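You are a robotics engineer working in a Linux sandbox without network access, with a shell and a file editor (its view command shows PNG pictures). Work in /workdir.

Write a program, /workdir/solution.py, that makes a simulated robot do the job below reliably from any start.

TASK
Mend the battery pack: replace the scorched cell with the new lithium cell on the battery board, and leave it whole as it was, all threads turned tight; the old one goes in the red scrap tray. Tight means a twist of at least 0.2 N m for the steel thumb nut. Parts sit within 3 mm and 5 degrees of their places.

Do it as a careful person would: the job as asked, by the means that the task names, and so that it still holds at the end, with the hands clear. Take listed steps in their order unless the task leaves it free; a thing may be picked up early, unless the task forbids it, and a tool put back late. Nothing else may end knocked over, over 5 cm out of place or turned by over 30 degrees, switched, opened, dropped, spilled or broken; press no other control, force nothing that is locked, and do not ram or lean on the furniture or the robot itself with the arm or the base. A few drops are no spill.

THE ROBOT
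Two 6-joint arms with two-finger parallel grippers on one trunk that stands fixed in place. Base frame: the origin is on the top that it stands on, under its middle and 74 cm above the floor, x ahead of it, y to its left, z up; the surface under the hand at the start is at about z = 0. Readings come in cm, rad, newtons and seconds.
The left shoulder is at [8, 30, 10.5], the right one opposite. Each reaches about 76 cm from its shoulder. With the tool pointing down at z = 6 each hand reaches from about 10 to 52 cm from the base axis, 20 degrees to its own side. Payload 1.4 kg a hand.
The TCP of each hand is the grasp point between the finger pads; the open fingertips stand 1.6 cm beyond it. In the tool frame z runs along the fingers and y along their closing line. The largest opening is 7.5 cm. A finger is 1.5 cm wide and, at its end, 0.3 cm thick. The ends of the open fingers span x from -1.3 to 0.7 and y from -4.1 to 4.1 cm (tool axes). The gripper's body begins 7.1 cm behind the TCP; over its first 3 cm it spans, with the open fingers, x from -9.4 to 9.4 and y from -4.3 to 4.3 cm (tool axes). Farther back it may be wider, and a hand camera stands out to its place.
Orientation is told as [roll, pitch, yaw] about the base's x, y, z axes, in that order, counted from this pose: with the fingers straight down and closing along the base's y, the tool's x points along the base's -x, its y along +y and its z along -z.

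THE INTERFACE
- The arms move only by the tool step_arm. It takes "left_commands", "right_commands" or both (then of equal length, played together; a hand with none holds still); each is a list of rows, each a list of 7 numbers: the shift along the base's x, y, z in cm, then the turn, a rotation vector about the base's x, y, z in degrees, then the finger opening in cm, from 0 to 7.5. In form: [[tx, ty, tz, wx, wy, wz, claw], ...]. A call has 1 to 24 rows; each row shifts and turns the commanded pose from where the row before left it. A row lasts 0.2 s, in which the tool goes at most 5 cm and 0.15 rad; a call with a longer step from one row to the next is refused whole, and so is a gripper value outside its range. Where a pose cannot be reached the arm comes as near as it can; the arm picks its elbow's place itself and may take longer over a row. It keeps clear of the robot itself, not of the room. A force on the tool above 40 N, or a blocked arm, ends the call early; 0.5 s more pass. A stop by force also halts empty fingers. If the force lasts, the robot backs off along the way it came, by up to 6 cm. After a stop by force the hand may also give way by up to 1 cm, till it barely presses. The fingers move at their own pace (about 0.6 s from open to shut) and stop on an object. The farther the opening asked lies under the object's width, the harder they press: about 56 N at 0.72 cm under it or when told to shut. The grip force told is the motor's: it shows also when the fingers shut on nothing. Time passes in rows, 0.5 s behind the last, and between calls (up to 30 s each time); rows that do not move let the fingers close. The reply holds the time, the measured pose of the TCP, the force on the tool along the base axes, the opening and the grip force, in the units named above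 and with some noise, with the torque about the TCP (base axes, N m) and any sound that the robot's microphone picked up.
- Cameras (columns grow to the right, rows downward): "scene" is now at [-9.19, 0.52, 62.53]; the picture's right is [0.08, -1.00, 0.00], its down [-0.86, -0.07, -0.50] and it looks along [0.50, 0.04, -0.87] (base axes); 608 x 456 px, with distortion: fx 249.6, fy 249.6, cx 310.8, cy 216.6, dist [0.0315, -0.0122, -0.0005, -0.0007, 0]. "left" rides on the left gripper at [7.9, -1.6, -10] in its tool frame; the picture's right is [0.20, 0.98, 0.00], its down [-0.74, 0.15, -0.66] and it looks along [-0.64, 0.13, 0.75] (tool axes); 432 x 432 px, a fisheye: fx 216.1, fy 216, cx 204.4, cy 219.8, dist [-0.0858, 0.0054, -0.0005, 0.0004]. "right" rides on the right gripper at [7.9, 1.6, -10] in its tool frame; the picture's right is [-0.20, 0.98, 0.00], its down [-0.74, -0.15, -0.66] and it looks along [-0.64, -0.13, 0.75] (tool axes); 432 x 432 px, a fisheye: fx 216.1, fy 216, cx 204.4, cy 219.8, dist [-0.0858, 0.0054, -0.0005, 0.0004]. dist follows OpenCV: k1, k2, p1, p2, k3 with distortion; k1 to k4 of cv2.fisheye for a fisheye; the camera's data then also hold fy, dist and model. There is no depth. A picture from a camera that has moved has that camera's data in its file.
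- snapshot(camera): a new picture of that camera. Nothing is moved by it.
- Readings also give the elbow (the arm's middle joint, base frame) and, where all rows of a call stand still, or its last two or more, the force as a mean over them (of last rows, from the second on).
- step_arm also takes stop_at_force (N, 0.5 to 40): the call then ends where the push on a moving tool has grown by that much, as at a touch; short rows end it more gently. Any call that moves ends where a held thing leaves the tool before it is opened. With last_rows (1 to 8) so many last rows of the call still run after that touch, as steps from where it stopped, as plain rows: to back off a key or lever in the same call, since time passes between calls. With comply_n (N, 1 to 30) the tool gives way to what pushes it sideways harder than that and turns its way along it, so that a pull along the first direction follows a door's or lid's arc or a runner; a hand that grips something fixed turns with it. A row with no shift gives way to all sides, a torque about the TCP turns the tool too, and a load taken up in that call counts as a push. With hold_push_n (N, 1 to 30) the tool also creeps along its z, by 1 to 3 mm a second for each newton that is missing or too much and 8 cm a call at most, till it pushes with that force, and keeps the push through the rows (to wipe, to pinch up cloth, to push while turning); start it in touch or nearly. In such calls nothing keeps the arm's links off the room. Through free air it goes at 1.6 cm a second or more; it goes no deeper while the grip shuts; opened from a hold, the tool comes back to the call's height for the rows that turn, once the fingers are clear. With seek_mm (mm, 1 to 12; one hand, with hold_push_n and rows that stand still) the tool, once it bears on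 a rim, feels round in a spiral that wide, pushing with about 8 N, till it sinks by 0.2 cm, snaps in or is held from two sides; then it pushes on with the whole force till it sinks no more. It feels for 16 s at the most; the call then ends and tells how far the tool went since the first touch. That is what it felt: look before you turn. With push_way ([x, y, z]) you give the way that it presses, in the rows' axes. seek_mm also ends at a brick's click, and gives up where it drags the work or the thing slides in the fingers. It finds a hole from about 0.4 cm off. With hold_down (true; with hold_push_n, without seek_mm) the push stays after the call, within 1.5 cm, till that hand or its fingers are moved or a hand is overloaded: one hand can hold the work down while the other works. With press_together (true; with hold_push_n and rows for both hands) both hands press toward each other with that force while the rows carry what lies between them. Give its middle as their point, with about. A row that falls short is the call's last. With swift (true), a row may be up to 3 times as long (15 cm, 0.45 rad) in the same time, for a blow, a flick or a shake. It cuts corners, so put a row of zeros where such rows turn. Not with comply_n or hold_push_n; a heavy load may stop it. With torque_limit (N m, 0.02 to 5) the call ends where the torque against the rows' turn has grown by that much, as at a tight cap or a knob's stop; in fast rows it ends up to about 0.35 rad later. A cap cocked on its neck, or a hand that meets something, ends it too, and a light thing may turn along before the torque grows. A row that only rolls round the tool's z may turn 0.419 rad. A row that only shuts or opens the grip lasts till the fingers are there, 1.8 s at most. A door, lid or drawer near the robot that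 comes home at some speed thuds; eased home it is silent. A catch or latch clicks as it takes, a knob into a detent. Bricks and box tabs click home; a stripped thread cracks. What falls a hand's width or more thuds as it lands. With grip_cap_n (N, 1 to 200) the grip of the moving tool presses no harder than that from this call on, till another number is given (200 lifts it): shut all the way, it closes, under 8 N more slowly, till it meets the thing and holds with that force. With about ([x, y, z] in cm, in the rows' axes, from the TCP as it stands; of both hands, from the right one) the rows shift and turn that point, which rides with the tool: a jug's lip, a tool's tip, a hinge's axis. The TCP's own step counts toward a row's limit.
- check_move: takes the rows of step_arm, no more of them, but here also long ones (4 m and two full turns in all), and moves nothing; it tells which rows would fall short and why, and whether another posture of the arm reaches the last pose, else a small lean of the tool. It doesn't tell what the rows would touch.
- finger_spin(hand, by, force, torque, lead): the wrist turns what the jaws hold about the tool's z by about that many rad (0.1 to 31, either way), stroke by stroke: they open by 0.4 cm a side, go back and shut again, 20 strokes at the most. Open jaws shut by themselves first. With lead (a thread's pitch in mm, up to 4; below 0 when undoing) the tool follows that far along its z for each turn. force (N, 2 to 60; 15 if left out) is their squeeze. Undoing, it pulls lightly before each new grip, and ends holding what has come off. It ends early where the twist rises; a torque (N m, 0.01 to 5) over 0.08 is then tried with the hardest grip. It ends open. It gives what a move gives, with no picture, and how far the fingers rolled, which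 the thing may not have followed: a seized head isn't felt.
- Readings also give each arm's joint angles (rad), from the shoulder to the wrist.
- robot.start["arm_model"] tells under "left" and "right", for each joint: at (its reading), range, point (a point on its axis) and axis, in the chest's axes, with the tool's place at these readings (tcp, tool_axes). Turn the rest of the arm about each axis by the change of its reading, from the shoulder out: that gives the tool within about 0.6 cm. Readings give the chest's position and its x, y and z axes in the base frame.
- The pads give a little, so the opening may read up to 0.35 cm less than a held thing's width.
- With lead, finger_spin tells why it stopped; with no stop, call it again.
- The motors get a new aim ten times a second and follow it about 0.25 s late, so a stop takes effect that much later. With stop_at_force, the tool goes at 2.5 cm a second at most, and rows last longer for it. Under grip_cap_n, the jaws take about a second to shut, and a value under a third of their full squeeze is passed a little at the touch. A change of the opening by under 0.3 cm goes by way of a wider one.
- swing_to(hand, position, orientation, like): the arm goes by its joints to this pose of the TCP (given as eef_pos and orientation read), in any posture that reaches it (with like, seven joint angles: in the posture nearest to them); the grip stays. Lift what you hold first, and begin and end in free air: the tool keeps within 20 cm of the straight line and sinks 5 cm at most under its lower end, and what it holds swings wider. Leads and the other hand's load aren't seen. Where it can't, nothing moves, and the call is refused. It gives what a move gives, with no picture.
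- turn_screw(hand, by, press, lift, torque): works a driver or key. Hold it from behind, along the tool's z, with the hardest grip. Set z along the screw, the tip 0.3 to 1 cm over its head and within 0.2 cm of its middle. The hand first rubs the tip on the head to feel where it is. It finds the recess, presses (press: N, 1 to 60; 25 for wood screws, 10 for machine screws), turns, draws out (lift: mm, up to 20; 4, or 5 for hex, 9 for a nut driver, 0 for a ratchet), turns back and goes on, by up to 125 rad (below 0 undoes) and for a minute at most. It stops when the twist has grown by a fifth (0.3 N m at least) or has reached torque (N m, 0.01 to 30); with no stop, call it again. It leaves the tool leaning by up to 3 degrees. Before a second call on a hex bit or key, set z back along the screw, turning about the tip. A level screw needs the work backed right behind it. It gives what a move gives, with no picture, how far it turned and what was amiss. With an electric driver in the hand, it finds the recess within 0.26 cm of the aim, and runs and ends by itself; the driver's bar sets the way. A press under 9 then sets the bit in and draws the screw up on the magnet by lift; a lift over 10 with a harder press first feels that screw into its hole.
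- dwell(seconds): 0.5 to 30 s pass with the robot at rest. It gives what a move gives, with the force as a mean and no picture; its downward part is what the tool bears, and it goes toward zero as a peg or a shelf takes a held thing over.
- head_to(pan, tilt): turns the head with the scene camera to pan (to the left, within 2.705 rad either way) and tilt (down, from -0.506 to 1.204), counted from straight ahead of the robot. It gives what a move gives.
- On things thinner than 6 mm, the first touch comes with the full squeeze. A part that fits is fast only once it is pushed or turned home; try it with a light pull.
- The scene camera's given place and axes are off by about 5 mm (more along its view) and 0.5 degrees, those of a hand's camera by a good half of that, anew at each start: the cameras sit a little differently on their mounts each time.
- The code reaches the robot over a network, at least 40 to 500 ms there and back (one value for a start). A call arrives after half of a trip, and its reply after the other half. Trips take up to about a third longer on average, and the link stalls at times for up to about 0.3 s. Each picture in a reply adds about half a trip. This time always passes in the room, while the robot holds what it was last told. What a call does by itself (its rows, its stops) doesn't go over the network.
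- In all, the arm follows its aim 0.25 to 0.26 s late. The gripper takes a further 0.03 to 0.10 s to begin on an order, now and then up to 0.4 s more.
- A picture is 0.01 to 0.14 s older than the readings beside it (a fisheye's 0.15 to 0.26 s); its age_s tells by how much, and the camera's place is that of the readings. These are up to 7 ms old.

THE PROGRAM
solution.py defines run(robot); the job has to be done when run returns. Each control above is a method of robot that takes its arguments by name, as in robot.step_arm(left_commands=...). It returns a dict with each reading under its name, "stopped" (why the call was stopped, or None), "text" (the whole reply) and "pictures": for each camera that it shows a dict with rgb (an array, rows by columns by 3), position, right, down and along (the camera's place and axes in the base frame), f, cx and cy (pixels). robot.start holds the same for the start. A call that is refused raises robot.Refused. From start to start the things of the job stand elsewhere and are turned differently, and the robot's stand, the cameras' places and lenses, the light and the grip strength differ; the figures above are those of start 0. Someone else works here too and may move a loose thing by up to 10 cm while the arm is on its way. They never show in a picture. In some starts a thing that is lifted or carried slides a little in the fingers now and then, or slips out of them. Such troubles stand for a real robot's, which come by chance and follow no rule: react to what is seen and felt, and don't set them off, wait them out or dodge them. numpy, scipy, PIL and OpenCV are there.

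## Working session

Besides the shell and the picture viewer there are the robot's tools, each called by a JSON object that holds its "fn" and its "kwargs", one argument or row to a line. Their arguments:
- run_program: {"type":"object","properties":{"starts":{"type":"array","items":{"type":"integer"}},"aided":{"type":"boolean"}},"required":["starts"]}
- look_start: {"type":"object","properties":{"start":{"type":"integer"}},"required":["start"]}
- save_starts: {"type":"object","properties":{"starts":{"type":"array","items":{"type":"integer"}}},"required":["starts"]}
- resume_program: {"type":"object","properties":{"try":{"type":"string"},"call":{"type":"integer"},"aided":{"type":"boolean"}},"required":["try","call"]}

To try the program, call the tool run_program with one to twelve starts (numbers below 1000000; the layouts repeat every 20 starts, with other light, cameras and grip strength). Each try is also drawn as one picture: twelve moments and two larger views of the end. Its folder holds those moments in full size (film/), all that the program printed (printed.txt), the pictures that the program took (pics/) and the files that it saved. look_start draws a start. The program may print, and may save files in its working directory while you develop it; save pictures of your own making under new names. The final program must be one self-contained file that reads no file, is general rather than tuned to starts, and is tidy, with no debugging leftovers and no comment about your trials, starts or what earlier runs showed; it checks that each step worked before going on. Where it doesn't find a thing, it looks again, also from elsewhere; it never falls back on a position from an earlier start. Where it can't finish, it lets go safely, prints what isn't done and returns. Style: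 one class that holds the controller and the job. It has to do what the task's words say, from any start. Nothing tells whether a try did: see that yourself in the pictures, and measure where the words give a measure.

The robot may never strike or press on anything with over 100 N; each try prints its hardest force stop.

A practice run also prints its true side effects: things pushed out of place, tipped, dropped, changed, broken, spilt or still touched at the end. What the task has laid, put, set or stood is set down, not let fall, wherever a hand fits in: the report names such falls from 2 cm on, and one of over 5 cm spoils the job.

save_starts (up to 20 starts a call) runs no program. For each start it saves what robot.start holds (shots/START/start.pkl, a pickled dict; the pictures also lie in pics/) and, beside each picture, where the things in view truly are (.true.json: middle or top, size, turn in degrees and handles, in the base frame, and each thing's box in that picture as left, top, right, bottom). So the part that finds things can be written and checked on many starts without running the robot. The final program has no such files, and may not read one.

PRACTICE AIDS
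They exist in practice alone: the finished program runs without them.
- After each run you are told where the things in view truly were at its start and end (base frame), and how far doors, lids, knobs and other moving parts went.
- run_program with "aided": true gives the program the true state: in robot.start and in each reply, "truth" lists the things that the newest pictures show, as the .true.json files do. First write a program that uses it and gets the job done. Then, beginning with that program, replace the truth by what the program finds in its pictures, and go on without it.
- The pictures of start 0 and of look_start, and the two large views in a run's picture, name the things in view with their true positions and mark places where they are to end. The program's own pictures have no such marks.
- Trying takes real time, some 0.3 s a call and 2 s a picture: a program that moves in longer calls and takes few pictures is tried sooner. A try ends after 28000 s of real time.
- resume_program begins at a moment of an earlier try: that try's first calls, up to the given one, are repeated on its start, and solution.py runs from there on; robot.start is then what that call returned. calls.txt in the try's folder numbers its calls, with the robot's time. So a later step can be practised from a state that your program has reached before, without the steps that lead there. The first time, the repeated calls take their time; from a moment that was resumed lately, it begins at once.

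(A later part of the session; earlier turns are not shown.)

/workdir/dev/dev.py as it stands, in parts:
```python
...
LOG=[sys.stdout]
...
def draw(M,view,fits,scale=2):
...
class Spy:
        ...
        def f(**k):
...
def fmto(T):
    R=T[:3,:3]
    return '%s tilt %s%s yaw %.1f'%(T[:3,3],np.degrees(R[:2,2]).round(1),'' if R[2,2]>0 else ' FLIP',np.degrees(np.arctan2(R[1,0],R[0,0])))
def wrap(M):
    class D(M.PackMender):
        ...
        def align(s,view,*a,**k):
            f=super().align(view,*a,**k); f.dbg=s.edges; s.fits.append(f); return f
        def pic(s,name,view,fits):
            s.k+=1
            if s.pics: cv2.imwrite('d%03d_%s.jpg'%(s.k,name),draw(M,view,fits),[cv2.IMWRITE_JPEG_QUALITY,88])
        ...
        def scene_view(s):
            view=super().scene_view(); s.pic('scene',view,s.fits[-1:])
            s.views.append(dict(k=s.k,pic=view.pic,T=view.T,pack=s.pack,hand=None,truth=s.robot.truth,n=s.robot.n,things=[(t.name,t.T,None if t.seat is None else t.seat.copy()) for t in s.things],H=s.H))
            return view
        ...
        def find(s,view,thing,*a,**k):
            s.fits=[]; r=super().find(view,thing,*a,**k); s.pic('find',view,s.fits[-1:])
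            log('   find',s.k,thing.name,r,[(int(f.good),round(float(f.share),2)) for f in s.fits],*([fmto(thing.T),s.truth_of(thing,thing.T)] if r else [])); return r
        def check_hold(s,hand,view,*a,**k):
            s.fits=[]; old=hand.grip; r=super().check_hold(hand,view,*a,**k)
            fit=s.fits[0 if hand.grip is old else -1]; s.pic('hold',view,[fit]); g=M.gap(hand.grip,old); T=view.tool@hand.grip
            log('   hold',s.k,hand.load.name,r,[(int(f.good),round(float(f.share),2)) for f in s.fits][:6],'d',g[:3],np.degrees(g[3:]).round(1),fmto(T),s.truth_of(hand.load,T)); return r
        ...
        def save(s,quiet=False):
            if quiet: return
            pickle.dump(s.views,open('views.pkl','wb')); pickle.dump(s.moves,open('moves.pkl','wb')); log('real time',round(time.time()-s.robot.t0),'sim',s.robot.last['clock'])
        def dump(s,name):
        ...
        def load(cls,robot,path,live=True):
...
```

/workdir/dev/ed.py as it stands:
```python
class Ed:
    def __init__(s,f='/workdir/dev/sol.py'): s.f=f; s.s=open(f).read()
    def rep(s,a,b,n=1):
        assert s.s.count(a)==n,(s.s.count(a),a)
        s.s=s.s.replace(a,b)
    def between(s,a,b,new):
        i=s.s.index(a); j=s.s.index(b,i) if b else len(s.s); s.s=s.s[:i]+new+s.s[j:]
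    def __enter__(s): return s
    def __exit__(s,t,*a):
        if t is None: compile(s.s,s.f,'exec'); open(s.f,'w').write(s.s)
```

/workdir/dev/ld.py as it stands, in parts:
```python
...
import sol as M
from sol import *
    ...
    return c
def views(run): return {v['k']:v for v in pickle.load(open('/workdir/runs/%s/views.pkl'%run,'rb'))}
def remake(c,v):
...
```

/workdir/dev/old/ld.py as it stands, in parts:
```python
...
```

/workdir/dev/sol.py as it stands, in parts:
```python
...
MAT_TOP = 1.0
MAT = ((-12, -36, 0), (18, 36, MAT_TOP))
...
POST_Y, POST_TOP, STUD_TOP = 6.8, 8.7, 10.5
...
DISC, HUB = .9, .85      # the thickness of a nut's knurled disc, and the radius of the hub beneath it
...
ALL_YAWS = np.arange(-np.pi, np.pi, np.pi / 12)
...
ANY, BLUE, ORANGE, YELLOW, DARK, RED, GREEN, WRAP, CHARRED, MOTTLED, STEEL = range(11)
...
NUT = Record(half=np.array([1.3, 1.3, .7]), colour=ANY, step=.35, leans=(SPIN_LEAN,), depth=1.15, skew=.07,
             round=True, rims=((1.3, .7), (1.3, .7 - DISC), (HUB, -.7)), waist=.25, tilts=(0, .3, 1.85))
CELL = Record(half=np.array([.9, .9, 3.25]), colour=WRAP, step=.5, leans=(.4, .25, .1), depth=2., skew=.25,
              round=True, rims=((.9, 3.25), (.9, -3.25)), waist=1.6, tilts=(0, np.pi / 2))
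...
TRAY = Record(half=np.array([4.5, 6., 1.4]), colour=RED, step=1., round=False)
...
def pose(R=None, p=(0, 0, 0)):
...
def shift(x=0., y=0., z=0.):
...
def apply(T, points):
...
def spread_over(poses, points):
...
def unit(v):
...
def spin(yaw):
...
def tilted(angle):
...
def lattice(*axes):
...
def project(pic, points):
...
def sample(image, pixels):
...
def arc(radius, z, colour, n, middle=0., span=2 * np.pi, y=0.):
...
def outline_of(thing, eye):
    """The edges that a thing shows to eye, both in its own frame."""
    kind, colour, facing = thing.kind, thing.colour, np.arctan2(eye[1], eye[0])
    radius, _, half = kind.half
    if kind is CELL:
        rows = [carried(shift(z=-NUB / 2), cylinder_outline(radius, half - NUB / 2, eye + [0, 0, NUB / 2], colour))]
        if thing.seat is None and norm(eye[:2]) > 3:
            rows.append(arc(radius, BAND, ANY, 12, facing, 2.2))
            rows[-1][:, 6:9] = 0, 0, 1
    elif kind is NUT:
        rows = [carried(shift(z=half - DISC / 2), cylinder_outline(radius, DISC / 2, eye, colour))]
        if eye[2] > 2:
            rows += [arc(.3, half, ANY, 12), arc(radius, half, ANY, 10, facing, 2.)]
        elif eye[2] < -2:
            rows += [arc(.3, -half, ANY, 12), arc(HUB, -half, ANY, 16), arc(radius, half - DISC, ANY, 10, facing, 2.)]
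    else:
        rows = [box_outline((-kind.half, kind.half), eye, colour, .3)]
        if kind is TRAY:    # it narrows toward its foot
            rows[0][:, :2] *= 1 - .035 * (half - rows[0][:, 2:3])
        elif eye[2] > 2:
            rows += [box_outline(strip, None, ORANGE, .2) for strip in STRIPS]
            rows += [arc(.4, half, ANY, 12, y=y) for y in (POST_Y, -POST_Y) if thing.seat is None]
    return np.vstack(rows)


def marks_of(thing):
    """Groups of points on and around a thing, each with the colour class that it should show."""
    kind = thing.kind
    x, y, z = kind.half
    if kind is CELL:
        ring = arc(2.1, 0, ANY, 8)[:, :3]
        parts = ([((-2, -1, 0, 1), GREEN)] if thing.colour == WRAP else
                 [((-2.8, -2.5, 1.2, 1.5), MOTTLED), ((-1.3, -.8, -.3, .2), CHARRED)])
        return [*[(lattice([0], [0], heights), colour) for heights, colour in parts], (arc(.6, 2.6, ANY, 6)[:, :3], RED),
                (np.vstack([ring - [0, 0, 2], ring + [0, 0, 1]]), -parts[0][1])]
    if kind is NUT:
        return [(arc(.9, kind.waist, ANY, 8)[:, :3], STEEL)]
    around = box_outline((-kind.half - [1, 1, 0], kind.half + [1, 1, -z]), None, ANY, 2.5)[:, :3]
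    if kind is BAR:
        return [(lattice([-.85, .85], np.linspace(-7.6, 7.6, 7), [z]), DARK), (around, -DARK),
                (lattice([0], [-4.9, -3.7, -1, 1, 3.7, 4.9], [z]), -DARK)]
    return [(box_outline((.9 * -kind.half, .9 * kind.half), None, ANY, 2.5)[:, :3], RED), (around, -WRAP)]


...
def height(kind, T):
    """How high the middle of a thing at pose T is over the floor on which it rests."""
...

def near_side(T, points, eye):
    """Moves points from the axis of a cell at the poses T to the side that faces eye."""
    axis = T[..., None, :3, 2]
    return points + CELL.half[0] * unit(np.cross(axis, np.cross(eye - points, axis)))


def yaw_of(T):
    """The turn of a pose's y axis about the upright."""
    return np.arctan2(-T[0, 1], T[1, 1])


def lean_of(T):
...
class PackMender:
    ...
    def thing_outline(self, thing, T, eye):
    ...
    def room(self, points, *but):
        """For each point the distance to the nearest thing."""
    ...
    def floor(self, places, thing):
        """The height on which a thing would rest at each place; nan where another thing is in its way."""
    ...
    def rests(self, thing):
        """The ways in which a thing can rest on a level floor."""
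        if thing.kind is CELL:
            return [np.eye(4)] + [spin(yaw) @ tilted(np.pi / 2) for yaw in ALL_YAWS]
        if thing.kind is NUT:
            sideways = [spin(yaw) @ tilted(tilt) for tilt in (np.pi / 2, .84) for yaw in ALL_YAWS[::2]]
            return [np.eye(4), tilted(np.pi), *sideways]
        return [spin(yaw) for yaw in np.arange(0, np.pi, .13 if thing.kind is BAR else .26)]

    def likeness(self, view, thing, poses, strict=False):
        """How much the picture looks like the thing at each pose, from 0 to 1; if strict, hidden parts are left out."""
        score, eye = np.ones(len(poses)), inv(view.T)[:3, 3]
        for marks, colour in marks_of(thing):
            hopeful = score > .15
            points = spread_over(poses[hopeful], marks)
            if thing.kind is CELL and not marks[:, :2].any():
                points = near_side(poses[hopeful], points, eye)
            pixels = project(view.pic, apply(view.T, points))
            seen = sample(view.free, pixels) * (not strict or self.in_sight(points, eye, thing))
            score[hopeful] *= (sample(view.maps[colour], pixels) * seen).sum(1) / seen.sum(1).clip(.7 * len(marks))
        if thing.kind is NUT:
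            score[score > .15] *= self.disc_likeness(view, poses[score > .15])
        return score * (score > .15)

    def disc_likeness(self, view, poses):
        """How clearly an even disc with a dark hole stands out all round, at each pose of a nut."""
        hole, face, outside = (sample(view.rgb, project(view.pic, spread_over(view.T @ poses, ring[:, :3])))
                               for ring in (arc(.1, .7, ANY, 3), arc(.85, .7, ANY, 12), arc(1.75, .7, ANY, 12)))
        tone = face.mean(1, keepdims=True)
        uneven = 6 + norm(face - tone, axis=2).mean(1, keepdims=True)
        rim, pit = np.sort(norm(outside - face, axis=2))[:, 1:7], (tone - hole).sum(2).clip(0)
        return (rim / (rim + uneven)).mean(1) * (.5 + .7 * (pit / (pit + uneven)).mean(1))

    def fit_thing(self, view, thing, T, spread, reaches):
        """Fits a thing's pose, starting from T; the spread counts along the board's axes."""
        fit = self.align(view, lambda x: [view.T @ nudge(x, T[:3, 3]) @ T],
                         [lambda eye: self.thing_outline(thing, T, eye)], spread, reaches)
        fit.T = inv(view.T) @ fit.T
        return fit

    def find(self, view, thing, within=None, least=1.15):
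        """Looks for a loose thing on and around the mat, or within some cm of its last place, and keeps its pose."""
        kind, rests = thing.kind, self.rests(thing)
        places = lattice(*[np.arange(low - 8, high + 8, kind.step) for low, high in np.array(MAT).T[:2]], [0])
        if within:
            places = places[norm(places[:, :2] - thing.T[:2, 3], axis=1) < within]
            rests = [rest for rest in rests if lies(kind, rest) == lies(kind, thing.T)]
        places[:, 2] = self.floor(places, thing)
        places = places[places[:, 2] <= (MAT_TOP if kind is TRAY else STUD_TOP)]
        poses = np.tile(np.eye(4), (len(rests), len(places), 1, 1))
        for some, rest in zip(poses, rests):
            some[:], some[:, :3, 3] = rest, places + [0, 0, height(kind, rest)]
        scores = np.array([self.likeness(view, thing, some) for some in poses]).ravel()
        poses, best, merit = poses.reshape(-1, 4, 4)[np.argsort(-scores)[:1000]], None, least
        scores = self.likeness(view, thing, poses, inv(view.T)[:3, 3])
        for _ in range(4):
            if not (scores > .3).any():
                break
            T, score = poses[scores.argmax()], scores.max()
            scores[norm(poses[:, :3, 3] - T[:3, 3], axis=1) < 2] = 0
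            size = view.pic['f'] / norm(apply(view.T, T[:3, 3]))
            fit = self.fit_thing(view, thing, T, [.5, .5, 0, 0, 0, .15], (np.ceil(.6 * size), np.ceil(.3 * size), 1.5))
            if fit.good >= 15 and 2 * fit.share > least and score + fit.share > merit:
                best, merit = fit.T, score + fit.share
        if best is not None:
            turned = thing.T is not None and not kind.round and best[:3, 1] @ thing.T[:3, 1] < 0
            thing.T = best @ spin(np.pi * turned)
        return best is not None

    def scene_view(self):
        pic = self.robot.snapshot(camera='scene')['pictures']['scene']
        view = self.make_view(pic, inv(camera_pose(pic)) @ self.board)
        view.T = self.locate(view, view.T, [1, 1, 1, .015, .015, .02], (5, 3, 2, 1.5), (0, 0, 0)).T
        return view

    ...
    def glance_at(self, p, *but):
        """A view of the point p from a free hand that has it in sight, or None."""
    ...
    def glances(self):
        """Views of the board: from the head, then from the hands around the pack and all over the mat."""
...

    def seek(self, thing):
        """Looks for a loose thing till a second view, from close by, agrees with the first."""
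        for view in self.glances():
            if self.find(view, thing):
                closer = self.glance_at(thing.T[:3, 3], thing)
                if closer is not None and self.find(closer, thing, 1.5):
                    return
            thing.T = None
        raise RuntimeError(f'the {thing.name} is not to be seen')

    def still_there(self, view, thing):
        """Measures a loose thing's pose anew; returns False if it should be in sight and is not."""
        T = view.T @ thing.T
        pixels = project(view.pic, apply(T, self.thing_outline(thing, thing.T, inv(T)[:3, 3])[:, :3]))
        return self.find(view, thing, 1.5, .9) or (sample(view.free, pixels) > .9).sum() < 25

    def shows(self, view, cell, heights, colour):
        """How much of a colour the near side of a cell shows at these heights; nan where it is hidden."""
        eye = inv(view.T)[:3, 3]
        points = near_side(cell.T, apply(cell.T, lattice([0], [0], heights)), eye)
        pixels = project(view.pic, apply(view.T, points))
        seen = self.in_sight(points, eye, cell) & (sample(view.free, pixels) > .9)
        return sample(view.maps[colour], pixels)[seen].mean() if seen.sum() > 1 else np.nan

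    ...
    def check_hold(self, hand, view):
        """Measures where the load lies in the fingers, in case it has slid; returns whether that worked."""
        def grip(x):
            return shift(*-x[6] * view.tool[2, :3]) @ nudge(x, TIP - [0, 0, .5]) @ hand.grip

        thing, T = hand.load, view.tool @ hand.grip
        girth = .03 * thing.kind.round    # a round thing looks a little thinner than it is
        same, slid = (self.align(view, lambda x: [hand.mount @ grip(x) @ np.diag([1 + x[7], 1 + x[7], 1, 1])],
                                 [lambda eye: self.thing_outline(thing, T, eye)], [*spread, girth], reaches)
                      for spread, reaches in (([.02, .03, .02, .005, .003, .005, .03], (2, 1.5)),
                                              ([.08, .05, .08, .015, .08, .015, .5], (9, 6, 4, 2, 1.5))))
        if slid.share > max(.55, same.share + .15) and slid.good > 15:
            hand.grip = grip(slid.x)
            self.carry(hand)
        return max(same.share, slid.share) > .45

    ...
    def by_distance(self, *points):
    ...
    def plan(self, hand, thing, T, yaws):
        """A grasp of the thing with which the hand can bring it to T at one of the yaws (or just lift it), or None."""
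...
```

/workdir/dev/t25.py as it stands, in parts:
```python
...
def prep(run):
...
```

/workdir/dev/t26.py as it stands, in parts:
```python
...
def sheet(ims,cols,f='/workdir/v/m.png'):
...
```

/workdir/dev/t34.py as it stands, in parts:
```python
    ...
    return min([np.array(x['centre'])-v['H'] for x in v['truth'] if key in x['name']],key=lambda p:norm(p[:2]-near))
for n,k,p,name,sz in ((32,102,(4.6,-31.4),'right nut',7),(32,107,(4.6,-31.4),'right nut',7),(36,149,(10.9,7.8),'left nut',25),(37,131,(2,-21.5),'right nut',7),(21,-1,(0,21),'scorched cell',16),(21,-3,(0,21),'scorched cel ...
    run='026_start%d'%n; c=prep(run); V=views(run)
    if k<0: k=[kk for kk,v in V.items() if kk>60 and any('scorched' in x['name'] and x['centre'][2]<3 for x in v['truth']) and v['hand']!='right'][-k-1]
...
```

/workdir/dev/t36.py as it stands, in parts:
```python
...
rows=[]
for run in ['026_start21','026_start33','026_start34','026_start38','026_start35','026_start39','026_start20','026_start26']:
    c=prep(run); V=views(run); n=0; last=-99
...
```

```bash
cd /workdir/dev; cat > e7.py <<'E'
from ed import Ed
with Ed() as e:
    e.between("    def disc_likeness(self","    def fit_thing(self",'''    def disc_likeness(self, view, poses):
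        """How clearly a nut stands out all round, and shows its dark hole, at each of these poses."""
        def tones(points):
            return sample(view.rgb, project(view.pic, points @ np.swapaxes(T[:, :3, :3], 1, 2) + T[:, None, :3, 3]))

        T = view.T @ poses
        sight = unit(inv(T)[:, None, :3, 3])
        side = unit(np.cross(sight, [0, .01, 1]))
        ways = np.cos(ALL_YAWS[::2, None]) * side + np.sin(ALL_YAWS[::2, None]) * np.cross(sight, side)
        rim = 1.3 * unit(ways * [1, 1, 0]) + [0, 0, NUT.waist]
        face = [0, 0, NUT.half[2]] * np.sign(sight)
        inside, outside = tones(.65 * (rim - [0, 0, NUT.waist]) + [0, 0, NUT.waist]), tones(
            rim + [0, 0, DISC / 2] * np.sign(ways) + .45 * ways)
        ring, hole = tones(face + arc(.6, 0, ANY, 8)[:, :3]), tones(face + arc(.1, 0, ANY, 3)[:, :3])
        tone = ring.mean(1, keepdims=True)
        uneven = 6 + norm(ring - tone, axis=2).mean(1, keepdims=True)
        step, pit = np.sort(norm(outside - inside, axis=2))[:, 1:7], (tone - hole).sum(2).clip(0)
        return (step / (step + 10)).mean(1) * (.5 + .7 * (pit / (pit + uneven)).mean(1))

''')
    e.between("    def find(self, view","    def scene_view(self",'''    def guesses(self, view, thing, within):
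        """The likeliest poses of a loose thing, each with its likeness."""
        kind = thing.kind
        places = lattice(*[np.arange(low - 8, high + 8, kind.step) for low, high in np.array(MAT).T[:2]], [0])
        if within:
            places = places[norm(places[:, :2] - thing.T[:2, 3], axis=1) < within]
        places[:, 2] = self.floor(places, thing)
        places = places[places[:, 2] <= (MAT_TOP if kind is TRAY else STUD_TOP)]
        poses = []
        for rest in self.rests(thing):
            some = np.tile(rest, (len(places), 1, 1))
            some[:, :3, 3] = places + [0, 0, height(kind, rest)]
            poses.append(some[np.argsort(-self.likeness(view, thing, some))[:150]])
        poses = np.vstack(poses)
        scores, guesses = self.likeness(view, thing, poses, strict=True), [(.5, thing.T)] * bool(within)
        while len(guesses) < 10 and (scores > .3).any():
            T = poses[scores.argmax()]
            guesses.append((scores.max(), T))
            scores[(norm(poses[:, :3, 3] - T[:3, 3], axis=1) < 2) & (poses[:, :3, 2] @ T[:3, 2] > .8)] = 0
        return guesses

    def find(self, view, thing, within=None, least=1.15):
        """Looks for a loose thing on and around the mat, or within some cm of its last place, and keeps its pose."""
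        best, merit = None, least
        for score, T in self.guesses(view, thing, within):
            size = view.pic['f'] / norm(apply(view.T, T[:3, 3]))
            fit = self.fit_thing(view, thing, T, [.5, .5, 0, 0, 0, .15], (np.ceil(.6 * size), np.ceil(.3 * size), 1.5))
            if fit.good >= 15 and 2 * fit.share > least and score + fit.share > merit:
                best, merit = fit.T, score + fit.share
        if best is not None:
            turned = thing.T is not None and not thing.kind.round and best[:3, 1] @ thing.T[:3, 1] < 0
            thing.T = best @ spin(np.pi * turned)
        return best is not None

''')
    e.between("        same, slid = (self.align(view","        if slid.share >",'''        same, *others = (
            self.align(view, lambda x: [hand.mount @ grip(x, drop) @ np.diag([1 + x[7], 1 + x[7], 1, 1])],
                       [lambda eye: self.thing_outline(thing, T, eye)], [*spread, girth], reaches)
            for drop, spread, reaches in trials)
        drop, slid = max(zip(drops, others), key=lambda pair: pair[1].share)
''')
    e.rep('''        def grip(x):
            return shift(*-x[6] * view.tool[2, :3]) @''','''        def grip(x, drop):
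            return shift(*-(drop + x[6]) * view.tool[2, :3]) @''')
    e.rep('''        same, *others = (
''','''        drops = np.arange(0, thing.kind.depth, .7)
        trials = [(0, [.02, .03, .02, .005, .003, .005, .03], (2, 1.5)),
                  *[(drop, [.08, .05, .08, .015, .08, .015, .5], (9, 6, 4, 2, 1.5)) for drop in drops]]
        same, *others = (
''')
    e.rep("hand.grip = grip(slid.x)","hand.grip = grip(slid.x, drop)")
    e.between("    def seek(self","    def still_there",'''    def seek(self, thing):
        """Looks for a loose thing till a second view, if it can be one from close by, agrees with the first."""
        sightings = []
        for view in self.glances():
            if self.find(view, thing):
                p = thing.T[:3, 3]
                closer = self.glance_at(p, thing)
                if self.find(closer, thing, 2.) if closer else any(norm(p - other) < 1 for other in sightings):
                    return
                sightings.append(p)
            thing.T = None
        raise RuntimeError(f'the {thing.name} is not to be seen')

''')
with Ed('/workdir/dev/dev.py') as e:
    e.rep("fit=s.fits[0 if hand.grip is old else -1]","fit=s.fits[0] if hand.grip is old else max(s.fits[1:],key=lambda f:f.share)")
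    e.rep("""s.pic('find',view,s.fits[-1:])""","""s.pic('find',view,sorted(s.fits,key=lambda f:f.share)[-1:])""")
    e.rep("[(int(f.good),round(float(f.share),2)) for f in s.fits],*(","[(int(f.good),round(float(f.share),2)) for f in s.fits][:5],*(")
    e.rep("'sim',s.robot.last['clock'])","'cpu',round(time.process_time()),'sim',s.robot.last['clock'])")
E
python3 e7.py; cat > t37.py <<'E'
from t25 import *
LOG[0]=open(os.devnull,'w')
# slid cell
run='026_start21'; c=prep(run); V=views(run)
LOG[0]=sys.stdout
for k in (64,66,69):
    k=max(x for x in V if x<=k); h,view=remake(c,V[k]); print(k,h.load and h.load.name)
    if h.load is not None: c.check_hold(h,view)
for k in (71,73,75,81,83,89,93,96,102,104):
    h,view=remake(c,V[k]); t=time.time(); c.old.T=None; c.find(view,c.old); print(round(time.time()-t,1))
for n,k,name in ((32,102,'right nut'),(32,107,'right nut'),(36,149,'left nut'),(37,131,'right nut')):
    run='026_start%d'%n; c=prep(run); V=views(run); h,view=remake(c,V[k]); t=[t for t in c.things if t.name==name][0]; t.T=None
    t0=time.time(); c.find(view,t); print(round(time.time()-t0,1))
E
python3 t37.py 2>&1 | cut -c1-230
```

```text
64 scorched cell
   hold 7 scorched cell True [(23, 0.42), (39, 0.68), (36, 0.63), (63, 0.88)] d [0.58 0.06 1.32] [-0.9 -0.3  0.3] [-1.25 -0.56 14.29] tilt [-1.2 -0.4] yaw 14.1 ERR [-0.05  0.04  0.09] true yaw 21.0 tilt 2
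66 scorched cell
   hold 8 scorched cell True [(34, 0.6), (36, 0.63), (65, 0.9), (66, 0.92)] d [0.46 0.02 1.21] [-0.1 -4.1  0. ] [ 0.92 23.6  14.94] tilt [-4.7  1.3] yaw 75.0 ERR [-0.18 -0.    0.14] true yaw 82.0 tilt 3
69 scorched cell
   hold 9 scorched cell True [(36, 0.63), (34, 0.6), (44, 0.68), (63, 0.88)] d [0.47 0.01 1.21] [-0.1 -3.7  0. ] [ 0.76 23.85  5.41] tilt [-3.4  0.9] yaw 75.2 ERR [-0.14  0.05  0.01] true yaw 82.0 tilt 2
   find 10 scorched cell False [(25, 0.28), (10, 0.26), (19, 0.29), (17, 0.35), (28, 0.42)]
0.7
   find 11 scorched cell True [(51, 0.72), (38, 0.52), (52, 0.58), (57, 0.63), (42, 0.84)] [ 0.09 19.13  4.65] tilt [-0. -0.] yaw -0.0 ERR [ 0.09 -1.57  2.35] true yaw -31.0 tilt 90
0.7
   find 12 scorched cell False [(39, 0.46), (14, 0.28), (19, 0.25), (25, 0.37), (35, 0.39)]
0.7
   find 13 scorched cell False [(37, 0.41), (33, 0.45), (22, 0.37), (42, 0.53), (16, 0.22)]
0.6
   find 14 scorched cell False [(22, 0.29), (17, 0.36), (27, 0.39), (23, 0.37), (38, 0.48)]
0.7
   find 15 scorched cell True [(23, 0.32), (50, 0.64), (23, 0.35), (45, 0.51), (31, 0.51)] [ 0.1 21.2  2.3] tilt [ 49.3 -29.3] yaw -163.9 ERR [ 0.1  0.5 -0. ] true yaw -31.0 tilt 90
0.7
   find 16 scorched cell True [(46, 0.65), (36, 0.49), (60, 0.67), (42, 0.84), (52, 0.58)] [ 0.09 20.76  2.3 ] tilt [ 47.1 -32.6] yaw -6.1 ERR [ 0.09  0.06 -0.  ] true yaw -31.0 tilt 90
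0.6
   find 17 scorched cell False [(26, 0.31), (18, 0.36), (22, 0.29), (36, 0.41), (31, 0.34)]
0.7
   find 18 scorched cell False [(33, 0.37), (28, 0.44), (35, 0.47), (26, 0.35), (37, 0.47)]
0.7
   find 19 scorched cell False [(23, 0.31), (25, 0.53), (20, 0.29), (26, 0.42), (39, 0.5)]
0.7
   find 7 right nut True [(30, 0.54), (43, 0.77), (30, 0.42), (36, 0.64), (11, 0.39)] [  4.68 -31.37   1.7 ] tilt [0. 0.] yaw -0.0 ERR [-0.02  0.03  0.  ] true yaw -28.0 tilt 0
2.1
   find 7 right nut True [(35, 0.62), (34, 0.61), (45, 0.8), (36, 0.5), (27, 0.48)] [  4.66 -31.38   1.7 ] tilt [ 0. -0.] yaw 0.0 ERR [-0.04  0.02  0.  ] true yaw -28.0 tilt 0
2.0
   find 7 left nut True [(48, 0.86), (27, 0.53), (27, 0.4), (17, 0.33), (16, 0.29)] [11.07  7.6   1.7 ] tilt [0. 0.] yaw 0.2 ERR [ 0.17 -0.2   0.  ] true yaw 36.0 tilt 0
2.2
   find 7 right nut False [(19, 0.56), (15, 0.44), (21, 0.29), (33, 0.46), (16, 0.29)]
2.0
```

```bash
cd /workdir/dev; cat > t38.py <<'E'
from t26 import *
LOG[0]=open(os.devnull,'w')
def show(c,view,fit,p,size=10,out=280):
    im=draw(M,view,[fit],4); px=project(view.pic,apply(view.T,np.array([p],float)))[0]
    if view.pic['model']=='fisheye': px=np.array(view.free.shape[::-1])-1-px
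    r=int(4*size*view.pic['f']/norm(apply(view.T,p))/2)+4
    return cv2.resize(cv2.getRectSubPix(im,(2*r,2*r),(float(4*px[0]),float(4*px[1]))),(out,out),interpolation=cv2.INTER_AREA)
if __name__=='__main__':
    run='026_start21'; c=prep(run); V=views(run); ims=[]
    for k in (71,75,81,83,96):
        h,view=remake(c,V[k]); T=shift(0,20.7,2.3)@spin(np.radians(-33))@tilted(np.pi/2)
        fit=c.fit_thing(view,c.old,T,[.3,.3,0,0,0,.05],(3,2,1.5)); ims.append(show(c,view,fit,T[:3,3]))
        print(k,fit.good,round(fit.share,2),fmto(fit.T),c.likeness(view,c.old,np.array([T,fit.T]),True))
        c.old.T=None
        for s,G in c.guesses(view,c.old,None)[:4]: print('     ',round(s,2),fmto(G))
    run='026_start37'; c=prep(run); V=views(run); n=0
    for k,v in V.items():
        if k<120 or n>=5: continue
        p=np.array([2.3,-21.6,1.7]); h,view=remake(c,v)
        if sample(view.free,project(view.pic,apply(view.T,p[None])))[0]<.9 or v['hand']=='left': continue
        n+=1; T=shift(*p)@tilted(np.pi)
        fit=c.fit_thing(view,c.nuts[0],T,[.3,.3,0,0,0,.05],(3,2,1.5)); ims.append(show(c,view,fit,p,6))
        print(k,fit.good,round(fit.share,2),fmto(fit.T),c.likeness(view,c.nuts[0],np.array([T,fit.T]),True))
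    sheet(ims,5)
E
python3 t38.py
```

```text
71 58 0.88 [ 0.03 20.72  2.3 ] tilt [ 49.1 -29.6] yaw -25.1 [0.34 0.37]
      0.71 [-0.5  20.5   4.65] tilt [0. 0.] yaw 0.0
      0.53 [-2.  21.   2.3] tilt [-0.  57.3] yaw 90.0
      0.5 [ 0.5 19.   2.3] tilt [49.6 28.6] yaw 30.0
      0.46 [ 3.  19.5  2.3] tilt [-55.3 -14.8] yaw -165.0
75 58 0.79 [ 0.   20.63  2.3 ] tilt [ 49.2 -29.4] yaw -5.4 [0. 0.]
      0.7 [ 0.5 21.   2.3] tilt [ 49.6 -28.6] yaw -30.0
      0.6 [-2.5 20.5  2.3] tilt [-0.  57.3] yaw 90.0
      0.49 [ 0.  19.5  2.3] tilt [40.5 40.5] yaw 45.0
      0.49 [-2.5 23.   2.3] tilt [ 14.8 -55.3] yaw -75.0
81 48 0.75 [ 0.08 20.68  2.3 ] tilt [ 49.3 -29.3] FLIP yaw -32.2 [0. 0.]
      0.69 [-0.5  20.5   4.65] tilt [0. 0.] yaw 0.0
      0.5 [ 0.5 21.   2.3] tilt [ 49.6 -28.6] yaw -30.0
      0.46 [ 2.  19.   2.3] tilt [-55.3  14.8] yaw 165.0
      0.44 [-1.  20.5  2.3] tilt [-0.  57.3] yaw 90.0
83 68 0.81 [ 0.07 20.73  2.3 ] tilt [ 49.4 -29.1] FLIP yaw 7.0 [0.53 0.36]
      0.59 [ 0.  20.   2.3] tilt [40.5 40.5] yaw 45.0
      0.5 [-2.5 21.   2.3] tilt [-0.  57.3] yaw 90.0
      0.43 [-0.5 19.5  2.3] tilt [57.3  0. ] yaw 0.0
      0.43 [ 2.  19.   2.3] tilt [-55.3  14.8] yaw 165.0
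96 56 0.77 [ 0.   20.63  2.3 ] tilt [ 49.4 -29. ] yaw -175.4 [0. 0.]
      0.66 [ 0.5 21.   2.3] tilt [ 49.6 -28.6] yaw -30.0
      0.62 [-2.5 20.5  2.3] tilt [-0.  57.3] yaw 90.0
      0.5 [ 0.  19.5  2.3] tilt [40.5 40.5] yaw 45.0
      0.44 [-3.  20.5  4.7] tilt [-0.  57.3] yaw 90.0
125 47 0.94 [  2.3 -21.6   1.7] tilt [ 0. -0.] FLIP yaw 180.0 [0.86 0.87]
127 45 0.78 [  2.27 -21.56   1.7 ] tilt [ 0. -0.] FLIP yaw -180.0 [0.9 0.9]
129 44 0.76 [  2.31 -21.56   1.7 ] tilt [0. 0.] FLIP yaw -180.0 [0.83 0.83]
131 43 0.86 [  2.33 -21.56   1.7 ] tilt [0. 0.] FLIP yaw -180.0 [0.5 0.5]
133 46 0.84 [  2.39 -21.59   1.7 ] tilt [ 0. -0.] FLIP yaw -180.0 [0.67 0.69]
```

View /workdir/v/m.png

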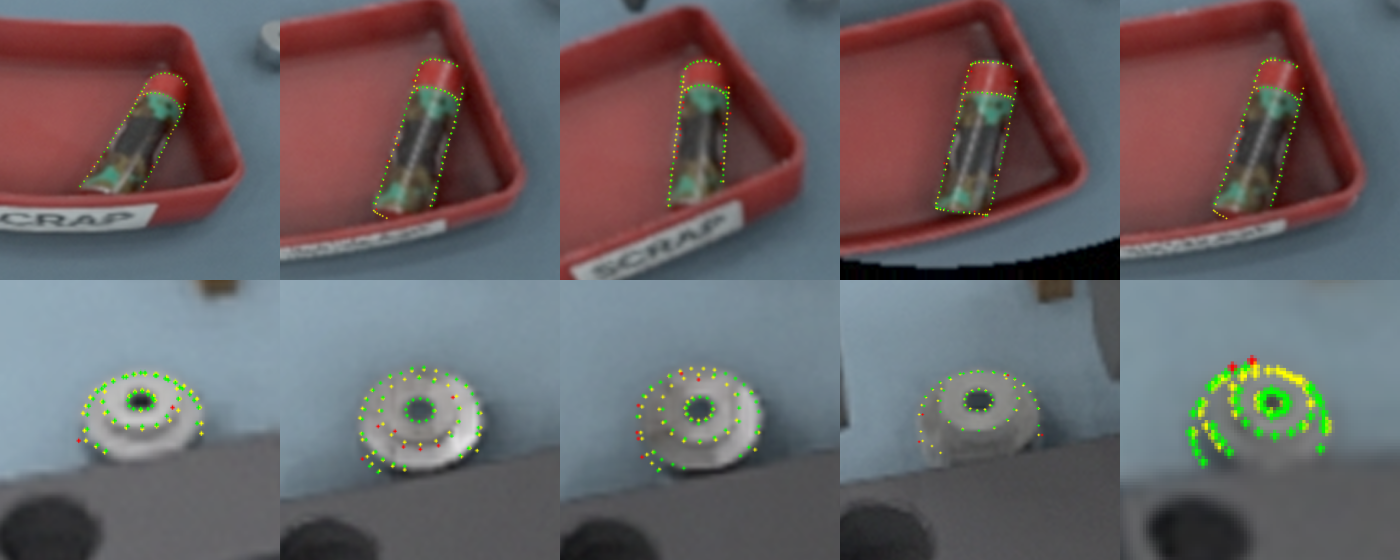

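```bash
cd /workdir/dev; cat > e8.py <<'E'
from ed import Ed
with Ed() as e:
    e.between("def near_side(T","def yaw_of(T):",'''def faced(poses, eye):
    """Poses of a round thing, turned about its z till its x points toward eye."""
    poses, axis = poses.copy(), poses[..., :3, 2]
    side = unit(np.cross(axis, eye - poses[..., :3, 3]))
    poses[..., :3, 0], poses[..., :3, 1] = np.cross(side, axis), side
    return poses


''')
    e.between("        ring = arc(2.1, 0, ANY, 8)[:, :3]","    if kind is NUT:\n        return [(arc(.9",'''        parts = ([((-2, -.5, 1), GREEN)] if thing.colour == WRAP else
                 [((-2.7, 1.3), MOTTLED), ((-1.2, -.5, .2), CHARRED)])
        return [*[(lattice([.8], [-.4, .4], heights), colour) for heights, colour in parts],
                (lattice([.8], [-.4, .4], [2.2, 2.7]), RED), (lattice([0], [-1.6, 1.6], [-2, 0, 1.3]), -parts[0][1])]
''')
    e.rep('''"""Groups of points on and around a thing, each with the colour class that it should show."""''','''"""Groups of points on and around a thing, each with the colour class that it should show. A cell faces along x."""''')
    e.rep('''        for marks, colour in marks_of(thing):
            hopeful = score > .15
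            points = spread_over(poses[hopeful], marks)
            if thing.kind is CELL and not marks[:, :2].any():
                points = near_side(poses[hopeful], points, eye)
''','''        if thing.kind is CELL:
            poses = faced(poses, eye)
        for marks, colour in marks_of(thing):
            hopeful = score > .15
            points = spread_over(poses[hopeful], marks)
''')
    e.rep("points = near_side(cell.T, apply(cell.T, lattice([0], [0], heights)), eye)","points = apply(faced(cell.T, eye), lattice([CELL.half[0]], [0], heights))")
    e.rep('''            fit = self.fit_thing(view, thing, T, [.5, .5, 0, 0, 0, .15], (np.ceil(.6 * size), np.ceil(.3 * size), 1.5))
            if fit.good >= 15 and 2 * fit.share > least and score + fit.share > merit:
                best, merit = fit.T, score + fit.share
''','''            for reaches in ((.6, .3), (.25, .25)):
                fit = self.fit_thing(view, thing, T, [.5, .5, 0, 0, 0, .15], [*np.ceil(size * np.array(reaches)), 1.5])
                if fit.good >= 15 and 2 * fit.share > least and score + fit.share > merit:
                    best, merit = fit.T, score + fit.share
''')
E
python3 e8.py; cat > t39.py <<'E'
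from t25 import *
LOG[0]=open(os.devnull,'w')
run='026_start21'; c=prep(run); V=views(run)
LOG[0]=sys.stdout
for k in (71,73,75,81,83,89,93,96,102,104):
    h,view=remake(c,V[k]); t=time.time(); c.old.T=None; c.find(view,c.old)
run='026_start37'; c=prep(run); V=views(run)
for k in (125,127,129,131,133):
    h,view=remake(c,V[k]); t=c.nuts[0]; t.T=None; c.find(view,t); print([(round(s,2),fmto(G)) for s,G in c.guesses(view,t,None)][:3])
E
python3 t39.py | cut -c1-250
```

```text
   find 7 scorched cell True [(51, 0.81), (40, 0.63), (39, 0.43), (36, 0.4), (34, 0.52)] [ 0.01 20.7   2.3 ] tilt [ 49.4 -29. ] FLIP yaw -25.1 ERR [ 0.01 -0.   -0.  ] true yaw -31.0 tilt 90
   find 8 scorched cell False [(37, 0.7), (36, 0.67)]
   find 9 scorched cell True [(56, 0.79), (56, 0.79), (19, 0.27), (19, 0.27), (18, 0.31)] [-0.   20.62  2.3 ] tilt [ 49.4 -29.1] FLIP yaw -5.4 ERR [-0.   -0.08 -0.  ] true yaw -31.0 tilt 90
   find 10 scorched cell True [(49, 0.78), (50, 0.79), (16, 0.22), (14, 0.19), (33, 0.37)] [ 0.   20.56  2.3 ] tilt [ 51.3 -25.5] FLIP yaw -32.2 ERR [ 0.   -0.14 -0.  ] true yaw -31.0 tilt 90
   find 11 scorched cell True [(22, 0.29), (25, 0.34), (21, 0.28), (15, 0.2), (60, 0.68)] [ 0.16 20.87  2.3 ] tilt [ 47.1 -32.7] FLIP yaw 7.0 ERR [ 0.16  0.17 -0.  ] true yaw -31.0 tilt 90
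   find 12 scorched cell True [(58, 0.78), (59, 0.8), (20, 0.29), (22, 0.31), (48, 0.62)] [-0.1  20.82  2.3 ] tilt [ 49.4 -29. ] yaw -163.9 ERR [-0.1   0.12 -0.  ] true yaw -31.0 tilt 90
   find 13 scorched cell True [(40, 0.75), (36, 0.65), (31, 0.54), (31, 0.53)] [-0.28 19.39  2.3 ] tilt [57.2 -3.6] yaw 5.8 ERR [-0.28 -1.31 -0.  ] true yaw -31.0 tilt 90
   find 14 scorched cell True [(56, 0.79), (56, 0.79), (20, 0.29), (20, 0.29), (12, 0.21)] [ 0.   20.62  2.3 ] tilt [ 49.5 -28.8] yaw -175.4 ERR [ 0.   -0.08 -0.  ] true yaw -31.0 tilt 90
   find 15 scorched cell True [(42, 0.67), (45, 0.71), (28, 0.31), (27, 0.3), (17, 0.24)] [-0.   20.62  2.3 ] tilt [ 50.8 -26.5] FLIP yaw -10.0 ERR [-0.   -0.08 -0.  ] true yaw -31.0 tilt 90
   find 16 scorched cell False [(28, 0.38), (29, 0.39), (33, 0.5), (31, 0.42), (57, 0.65)]
   find 7 right nut True [(29, 0.64), (24, 0.53), (48, 0.94), (48, 0.94), (33, 0.59)] [  2.31 -21.6    1.7 ] tilt [ 0. -0.] FLIP yaw -179.9 ERR [ 0.01 -0.   -0.  ] true yaw 61.0 tilt 180
[(np.float64(0.9), '[  2.4 -21.6   1.7] tilt [0. 0.] yaw 0.0'), (np.float64(0.89), '[  2.4 -21.6   1.7] tilt [0. 0.] FLIP yaw 180.0'), (np.float64(0.81), '[  0.65 -21.25   3.3 ] tilt [0. 0.] yaw 0.0')]
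   find 8 right nut True [(49, 0.77), (51, 0.8), (27, 0.48), (31, 0.55), (25, 0.45)] [  2.28 -21.57   1.7 ] tilt [ 0. -0.] FLIP yaw -179.2 ERR [-0.02  0.03 -0.  ] true yaw 61.0 tilt 180
[(np.float64(0.89), '[  2.4 -21.6   1.7] tilt [0. 0.] FLIP yaw 180.0'), (np.float64(0.88), '[  9.05 -10.4    3.5 ] tilt [-0.  42.7] yaw 90.0'), (np.float64(0.87), '[  1.7 -21.6   2.1] tilt [42.7  0. ] yaw 0.0')]
   find 9 right nut True [(26, 0.46), (18, 0.32), (27, 0.56), (28, 0.58), (50, 0.78)] [  2.31 -21.56   1.7 ] tilt [0. 0.] FLIP yaw -180.0 ERR [ 0.01  0.04 -0.  ] true yaw 61.0 tilt 180
[(np.float64(0.87), '[  9.05 -10.4    3.5 ] tilt [-0.  42.7] yaw 90.0'), (np.float64(0.86), '[  2.05 -21.95   2.1 ] tilt [-0.  42.7] yaw 90.0'), (np.float64(0.83), '[  2.4 -21.6   1.7] tilt [0. 0.] FLIP yaw 180.0')]
   find 10 right nut False [(19, 0.56), (16, 0.44), (15, 0.44), (16, 0.46), (21, 0.29)]
[(np.float64(0.83), '[ 1.35 -8.3  11.  ] tilt [ 28.6 -49.6] yaw -60.0'), (np.float64(0.79), '[ 1.7 -7.6 10.4] tilt [0. 0.] FLIP yaw 180.0'), (np.float64(0.79), '[ 1.7  -9.    2.85] tilt [ 49.6 -28.6] yaw -30.0')]
   find 11 right nut True [(41, 0.57), (42, 0.58), (43, 0.77), (41, 0.73), (41, 0.57)] [-10.41  32.33   2.1 ] tilt [42.6  1.6] yaw 2.1 ERR [-20.81  41.53   0.4 ] true yaw 15.0 tilt 0
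[(np.float64(0.8), '[-4.25 -7.95  2.85] tilt [57.3  0. ] yaw 0.0'), (np.float64(0.77), '[-10.55  32.3    2.1 ] tilt [42.7  0. ] yaw 0.0'), (np.float64(0.74), '[-3.9   8.15  2.85] tilt [57.3  0. ] yaw 0.0')]
```

```bash
cd /workdir; grep "real time" runs/01[89]*/log.txt runs/02[0-6]*/log.txt | awk '{print $1,$3,$5, $3/$5}' | sed 's/runs.//;s/.log.txt:real//' | column -c 200; nproc; cat dev/stub_full.py
```

```text
2
import sys,os; sys.path.insert(0,'/workdir/dev')
import sol as M
from sol import *
from dev import *
def run(robot): main(robot,M,go)
def go(c): c.mend()bash: column: command not found
awk: cmd. line:1: (FILENAME=- FNR=1) fatal: division by zero attempted
```

```bash
cd /workdir; grep "real time" runs/01[89]*/log.txt runs/02[0-6]*/log.txt | sed 's/runs.//;s/.log.txt:real time//' | awk '{printf "%s %s %s %.1f | ", $1,$2,$4, $2/$4}'
```

```text
awk: cmd. line:1: (FILENAME=- FNR=1) fatal: division by zero attempted
```

```bash
cd /workdir; python3 - <<'E'
import glob,re
out=[]
for f in sorted(glob.glob('runs/01[89]*/log.txt')+glob.glob('runs/02*/log.txt')):
    m=re.findall(r'real time (\d+) sim ([\d.]+)',open(f).read())
    if m: a,b=map(float,m[-1]); out.append('%s %d/%d=%.1f'%(f[5:-8].replace('_start','.'),a,b,a/b))
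print(' | '.join(out))
E
```

```text
Traceback (most recent call last):
  File "<stdin>", line 5, in <module>
ZeroDivisionError: float division by zero
```

```bash
cd /workdir; python3 - <<'E'
import glob,re
out=[]
for f in sorted(glob.glob('runs/01[89]*/log.txt')+glob.glob('runs/02*/log.txt')):
    m=re.findall(r'real time (\d+) sim ([\d.]+)',open(f).read())
    if m: a,b=map(float,m[-1]); out.append('%s %d/%d=%.1f'%(f[5:-8].replace('_start','.'),a,b,a/(b+.1)))
print(' | '.join(out))
E
```

```text
018.0 130/0=1300.0 | 019.3 134/620=0.2 | 020.3 127/647=0.2 | 021.3 224/701=0.3 | 022.3 832/1067=0.8 | 023.20 173/70=2.5 | 023.21 148/59=2.5 | 023.22 141/56=2.5 | 023.23 143/61=2.3 | 024.20 1156/937=1.2 | 024.21 1455/991=1.5 | 024.22 910/721=1.3 | 024.23 3636/2606=1.4 | 024.24 936/751=1.2 | 024.25 1900/1284=1.5 | 024.26 2025/1349=1.5 | 024.27 1506/1076=1.4 | 024.28 1331/950=1.4 | 024.29 2121/1390=1.5 | 024.30 1011/792=1.3 | 024.31 1944/1381=1.4 | 025.23 466/183=2.5 | 025.24 589/232=2.5 | 025.25 577/226=2.5 | 025.26 527/211=2.5 | 025.29 535/208=2.6 | 025.30 548/212=2.6 | 026.20 3627/1307=2.8 | 026.21 2140/894=2.4 | 026.23 2464/920=2.7 | 026.26 4186/1486=2.8 | 026.32 2555/1004=2.5 | 026.33 3054/1155=2.6 | 026.34 3445/1215=2.8 | 026.35 3628/1310=2.8 | 026.36 3078/1292=2.4 | 026.37 2011/817=2.5 | 026.38 3265/1248=2.6 | 026.39 2981/1089=2.7
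```

```bash
cd /workdir/dev; cat > e9.py <<'E'
from ed import Ed
with Ed() as e:
    e.between("        rim = 1.3 * unit(ways","    def fit_thing(self",'''        rim, waist, face = NUT.half[0] * unit(ways * [1, 1, 0]), np.array([0, 0, NUT.waist]), [0, 0, NUT.half[2]] * np.sign(sight)
        inside = tones(waist + .65 * rim + [0, 0, DISC / 2] * np.clip(2 * sight, -1, 1))
        outside = tones(waist + rim + [0, 0, DISC / 2] * np.sign(ways) + .45 * ways)
        ring, hole = tones(face + arc(.6, 0, ANY, 8)[:, :3]), tones(face + arc(.1, 0, ANY, 3)[:, :3])
        uneven = 6 + norm(inside - inside.mean(1, keepdims=True), axis=2).mean(1, keepdims=True)
        step, pit = np.sort(norm(outside - inside, axis=2))[:, 1:7], (ring.mean(1, keepdims=True) - hole).sum(2).clip(0)
        return (step / (step + uneven)).mean(1) * (.5 + .7 * (pit / (pit + uneven)).mean(1))

''')
    e.rep('''    def guesses(self, view, thing, within):''','''    def guesses(self, view, thing, within, but):''')
    e.rep('''        places[:, 2] = self.floor(places, thing)
''','''        for p in but:
            places = places[norm(places[:, :2] - p[:2], axis=1) > 2]
        places[:, 2] = self.floor(places, thing)
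''')
    e.rep("def find(self, view, thing, within=None, least=1.15):","def find(self, view, thing, within=None, least=1.15, but=()):")
    e.rep("self.guesses(view, thing, within):","self.guesses(view, thing, within, but):")
    e.between("        sightings = []\n","            thing.T = None\n        raise RuntimeError(f'the {thing.name} is not to be seen')",'''        unproven, refuted = [], []
        for view in self.glances():
            if self.find(view, thing, but=refuted):
                p = thing.T[:3, 3]
                closer = self.glance_at(p, thing)
                if self.find(closer, thing, 2.) if closer else any(norm(p - other) < 1 for other in unproven):
                    return
                (refuted if closer else unproven).append(p)
''')
E
python3 e9.py; sed -i 's/c.guesses(view,t,None)/c.guesses(view,t,None,())/' t39.py; python3 t39.py | cut -c1-250 | tail -10
cat > t40.py <<'E'
# feasibility of righting grasps
from t25 import *
LOG[0]=open(os.devnull,'w')
for run in ('026_start33','026_start21'):
    c=prep(run); c.passes=lambda h,T:True; c.make_way=lambda h:None
    print(run,c.board[:2,3],c.hands[0].limits.T)
    for t in c.things:
        if t.kind is NUT: t.seat=None; t.T=None
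    nut=c.nuts[0]
    for name,tilt in (('flip',np.pi),('rim',np.pi/2)):
      print(name)
      for y in (30,14,-13,-22,-31):
        row=[]
        for x in (-15,-9,-3,3,9,15):
            s=''
            for yaw in ([0] if name=='flip' else np.arange(4)*np.pi/2+.3):
                R=spin(yaw)@tilted(tilt); nut.T=shift(x,y,1+height(NUT,R))@R
                if c.room(nut.T[None,:3,3],nut)[0]<1.4: s+='#'; continue
                got='.'
                for h in c.by_distance(nut.T[:3,3]):
                    g=c.plan(h,nut,None,ALL_YAWS)
                    if g is not None:
                        l=lean_of(g); got='A' if l<-.58 else 'B' if l>.7 else 'o'; break
                s+=got
            row.append(s)
        print('  ',y,' '.join(row))
E
python3 t40.py
```

```text
   find 7 right nut True [(13, 0.38), (8, 0.24), (18, 0.53), (13, 0.38), (7, 0.21)] [  0.4  -21.19   3.7 ] tilt [ 36.7 -21.7] yaw -30.6 ERR [-1.9   0.41  2.  ] true yaw 61.0 tilt 180
[(np.float64(0.89), '[ -2.15 -20.55   3.9 ] tilt [-0.  57.3] yaw 90.0'), (np.float64(0.88), '[ -2.15 -17.4    3.9 ] tilt [  0.  -57.3] yaw -90.0'), (np.float64(0.87), '[ -2.15 -20.55   3.9 ] tilt [  0.  -57.3] yaw -90.0')]
   find 8 right nut True [(23, 0.46), (25, 0.47), (24, 0.33), (24, 0.33), (17, 0.3)] [-3.46 -3.68  2.85] tilt [57.3 -0.1] yaw -4.5 ERR [-13.86   5.52   1.15] true yaw 15.0 tilt 0
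[(np.float64(0.85), '[ 2.05 -6.55  2.85] tilt [57.3  0. ] yaw 0.0'), (np.float64(0.83), '[-0.4 -8.3 10.8] tilt [21.3 36.9] yaw 60.0'), (np.float64(0.77), '[-0.75 -8.3  10.8 ] tilt [-21.3  36.9] yaw 120.0')]
   find 9 right nut True [(26, 0.51), (25, 0.5), (8, 0.25), (7, 0.22), (20, 0.36)] [-3.45 -3.56  2.85] tilt [57.3  1.3] FLIP yaw 62.5 ERR [-13.85   5.64   1.15] true yaw 15.0 tilt 0
[(np.float64(0.81), '[ 2.05 -6.55  2.85] tilt [57.3  0. ] yaw 0.0'), (np.float64(0.78), '[-0.4 -7.6 11. ] tilt [ 49.6 -28.6] yaw -30.0'), (np.float64(0.76), '[-0.75 -8.3  10.8 ] tilt [-21.3  36.9] yaw 120.0')]
   find 10 right nut True [(21, 0.29), (7, 0.21), (18, 0.25), (24, 0.33), (18, 0.56)] [ 0.57 -9.52  2.1 ] tilt [ 0.6 42.7] yaw 89.2 ERR [-9.83 -0.32  0.4 ] true yaw 15.0 tilt 0
[(np.float64(0.8), '[ 1.7  -9.    2.85] tilt [ 49.6 -28.6] yaw -30.0'), (np.float64(0.76), '[ 2.05 -7.6   2.65] tilt [36.9 21.3] yaw 30.0'), (np.float64(0.65), '[ 0.65 -9.7   2.1 ] tilt [-0.  42.7] yaw 90.0')]
   find 11 right nut True [(44, 0.61), (20, 0.59), (21, 0.62), (41, 0.73), (22, 0.39)] [  2.11 -21.31   2.1 ] tilt [ 38.9 -17.6] yaw -24.3 ERR [-0.19  0.29  0.4 ] true yaw 61.0 tilt 180
[(np.float64(0.83), '[-1.8   8.5   2.85] tilt [-0.  57.3] yaw 90.0'), (np.float64(0.72), '[-1.1   6.05 11.  ] tilt [-0.  57.3] yaw 90.0'), (np.float64(0.71), '[-16.5   40.35   1.1 ] tilt [-0.  42.7] yaw 90.0')]
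026_start33 [26.91 -8.21] [[-2.58 -1.54  0.03 -1.54  0.03 -2.06]
 [ 3.02  2.06  3.05  1.54  3.11  2.06]]
flip
   30 A A # # A A
   14 A A A B A A
   -13 A A A A A A
   -22 A A # A A A
   -31 A A A A A A
rim
   30 oBAA oAAo #### #### oAoo oAoo
   14 oBAo oBAo ooAo oooo oooo oBBo
   -13 AAAA ooAo ooBo oooo oBoB oABB
   -22 oAoA oABA #### oBBo oABA oAoA
   -31 ABAA oAAA oBAA ooBA oBBo oABo
026_start21 [27.84 -2.49] [[-2.58 -1.54  0.03 -1.54  0.03 -2.06]
 [ 3.02  2.06  3.05  1.54  3.11  2.06]]
flip
   30 A A # # A A
   14 A A A B A A
   -13 A A A B # A
   -22 A A # A A A
   -31 A A A A A A
rim
   30 oAoA oAAo #### #### oAoo oAoo
   14 oBAo oBAo ooAo oooo oooo oBBo
   -13 AAAA oAAo ooBo .... #### oAoB
   -22 oAoA oABA #### oBBo ooBA oooA
   -31 AAAA oAAA oBAA ooBA oBBA oABo
```

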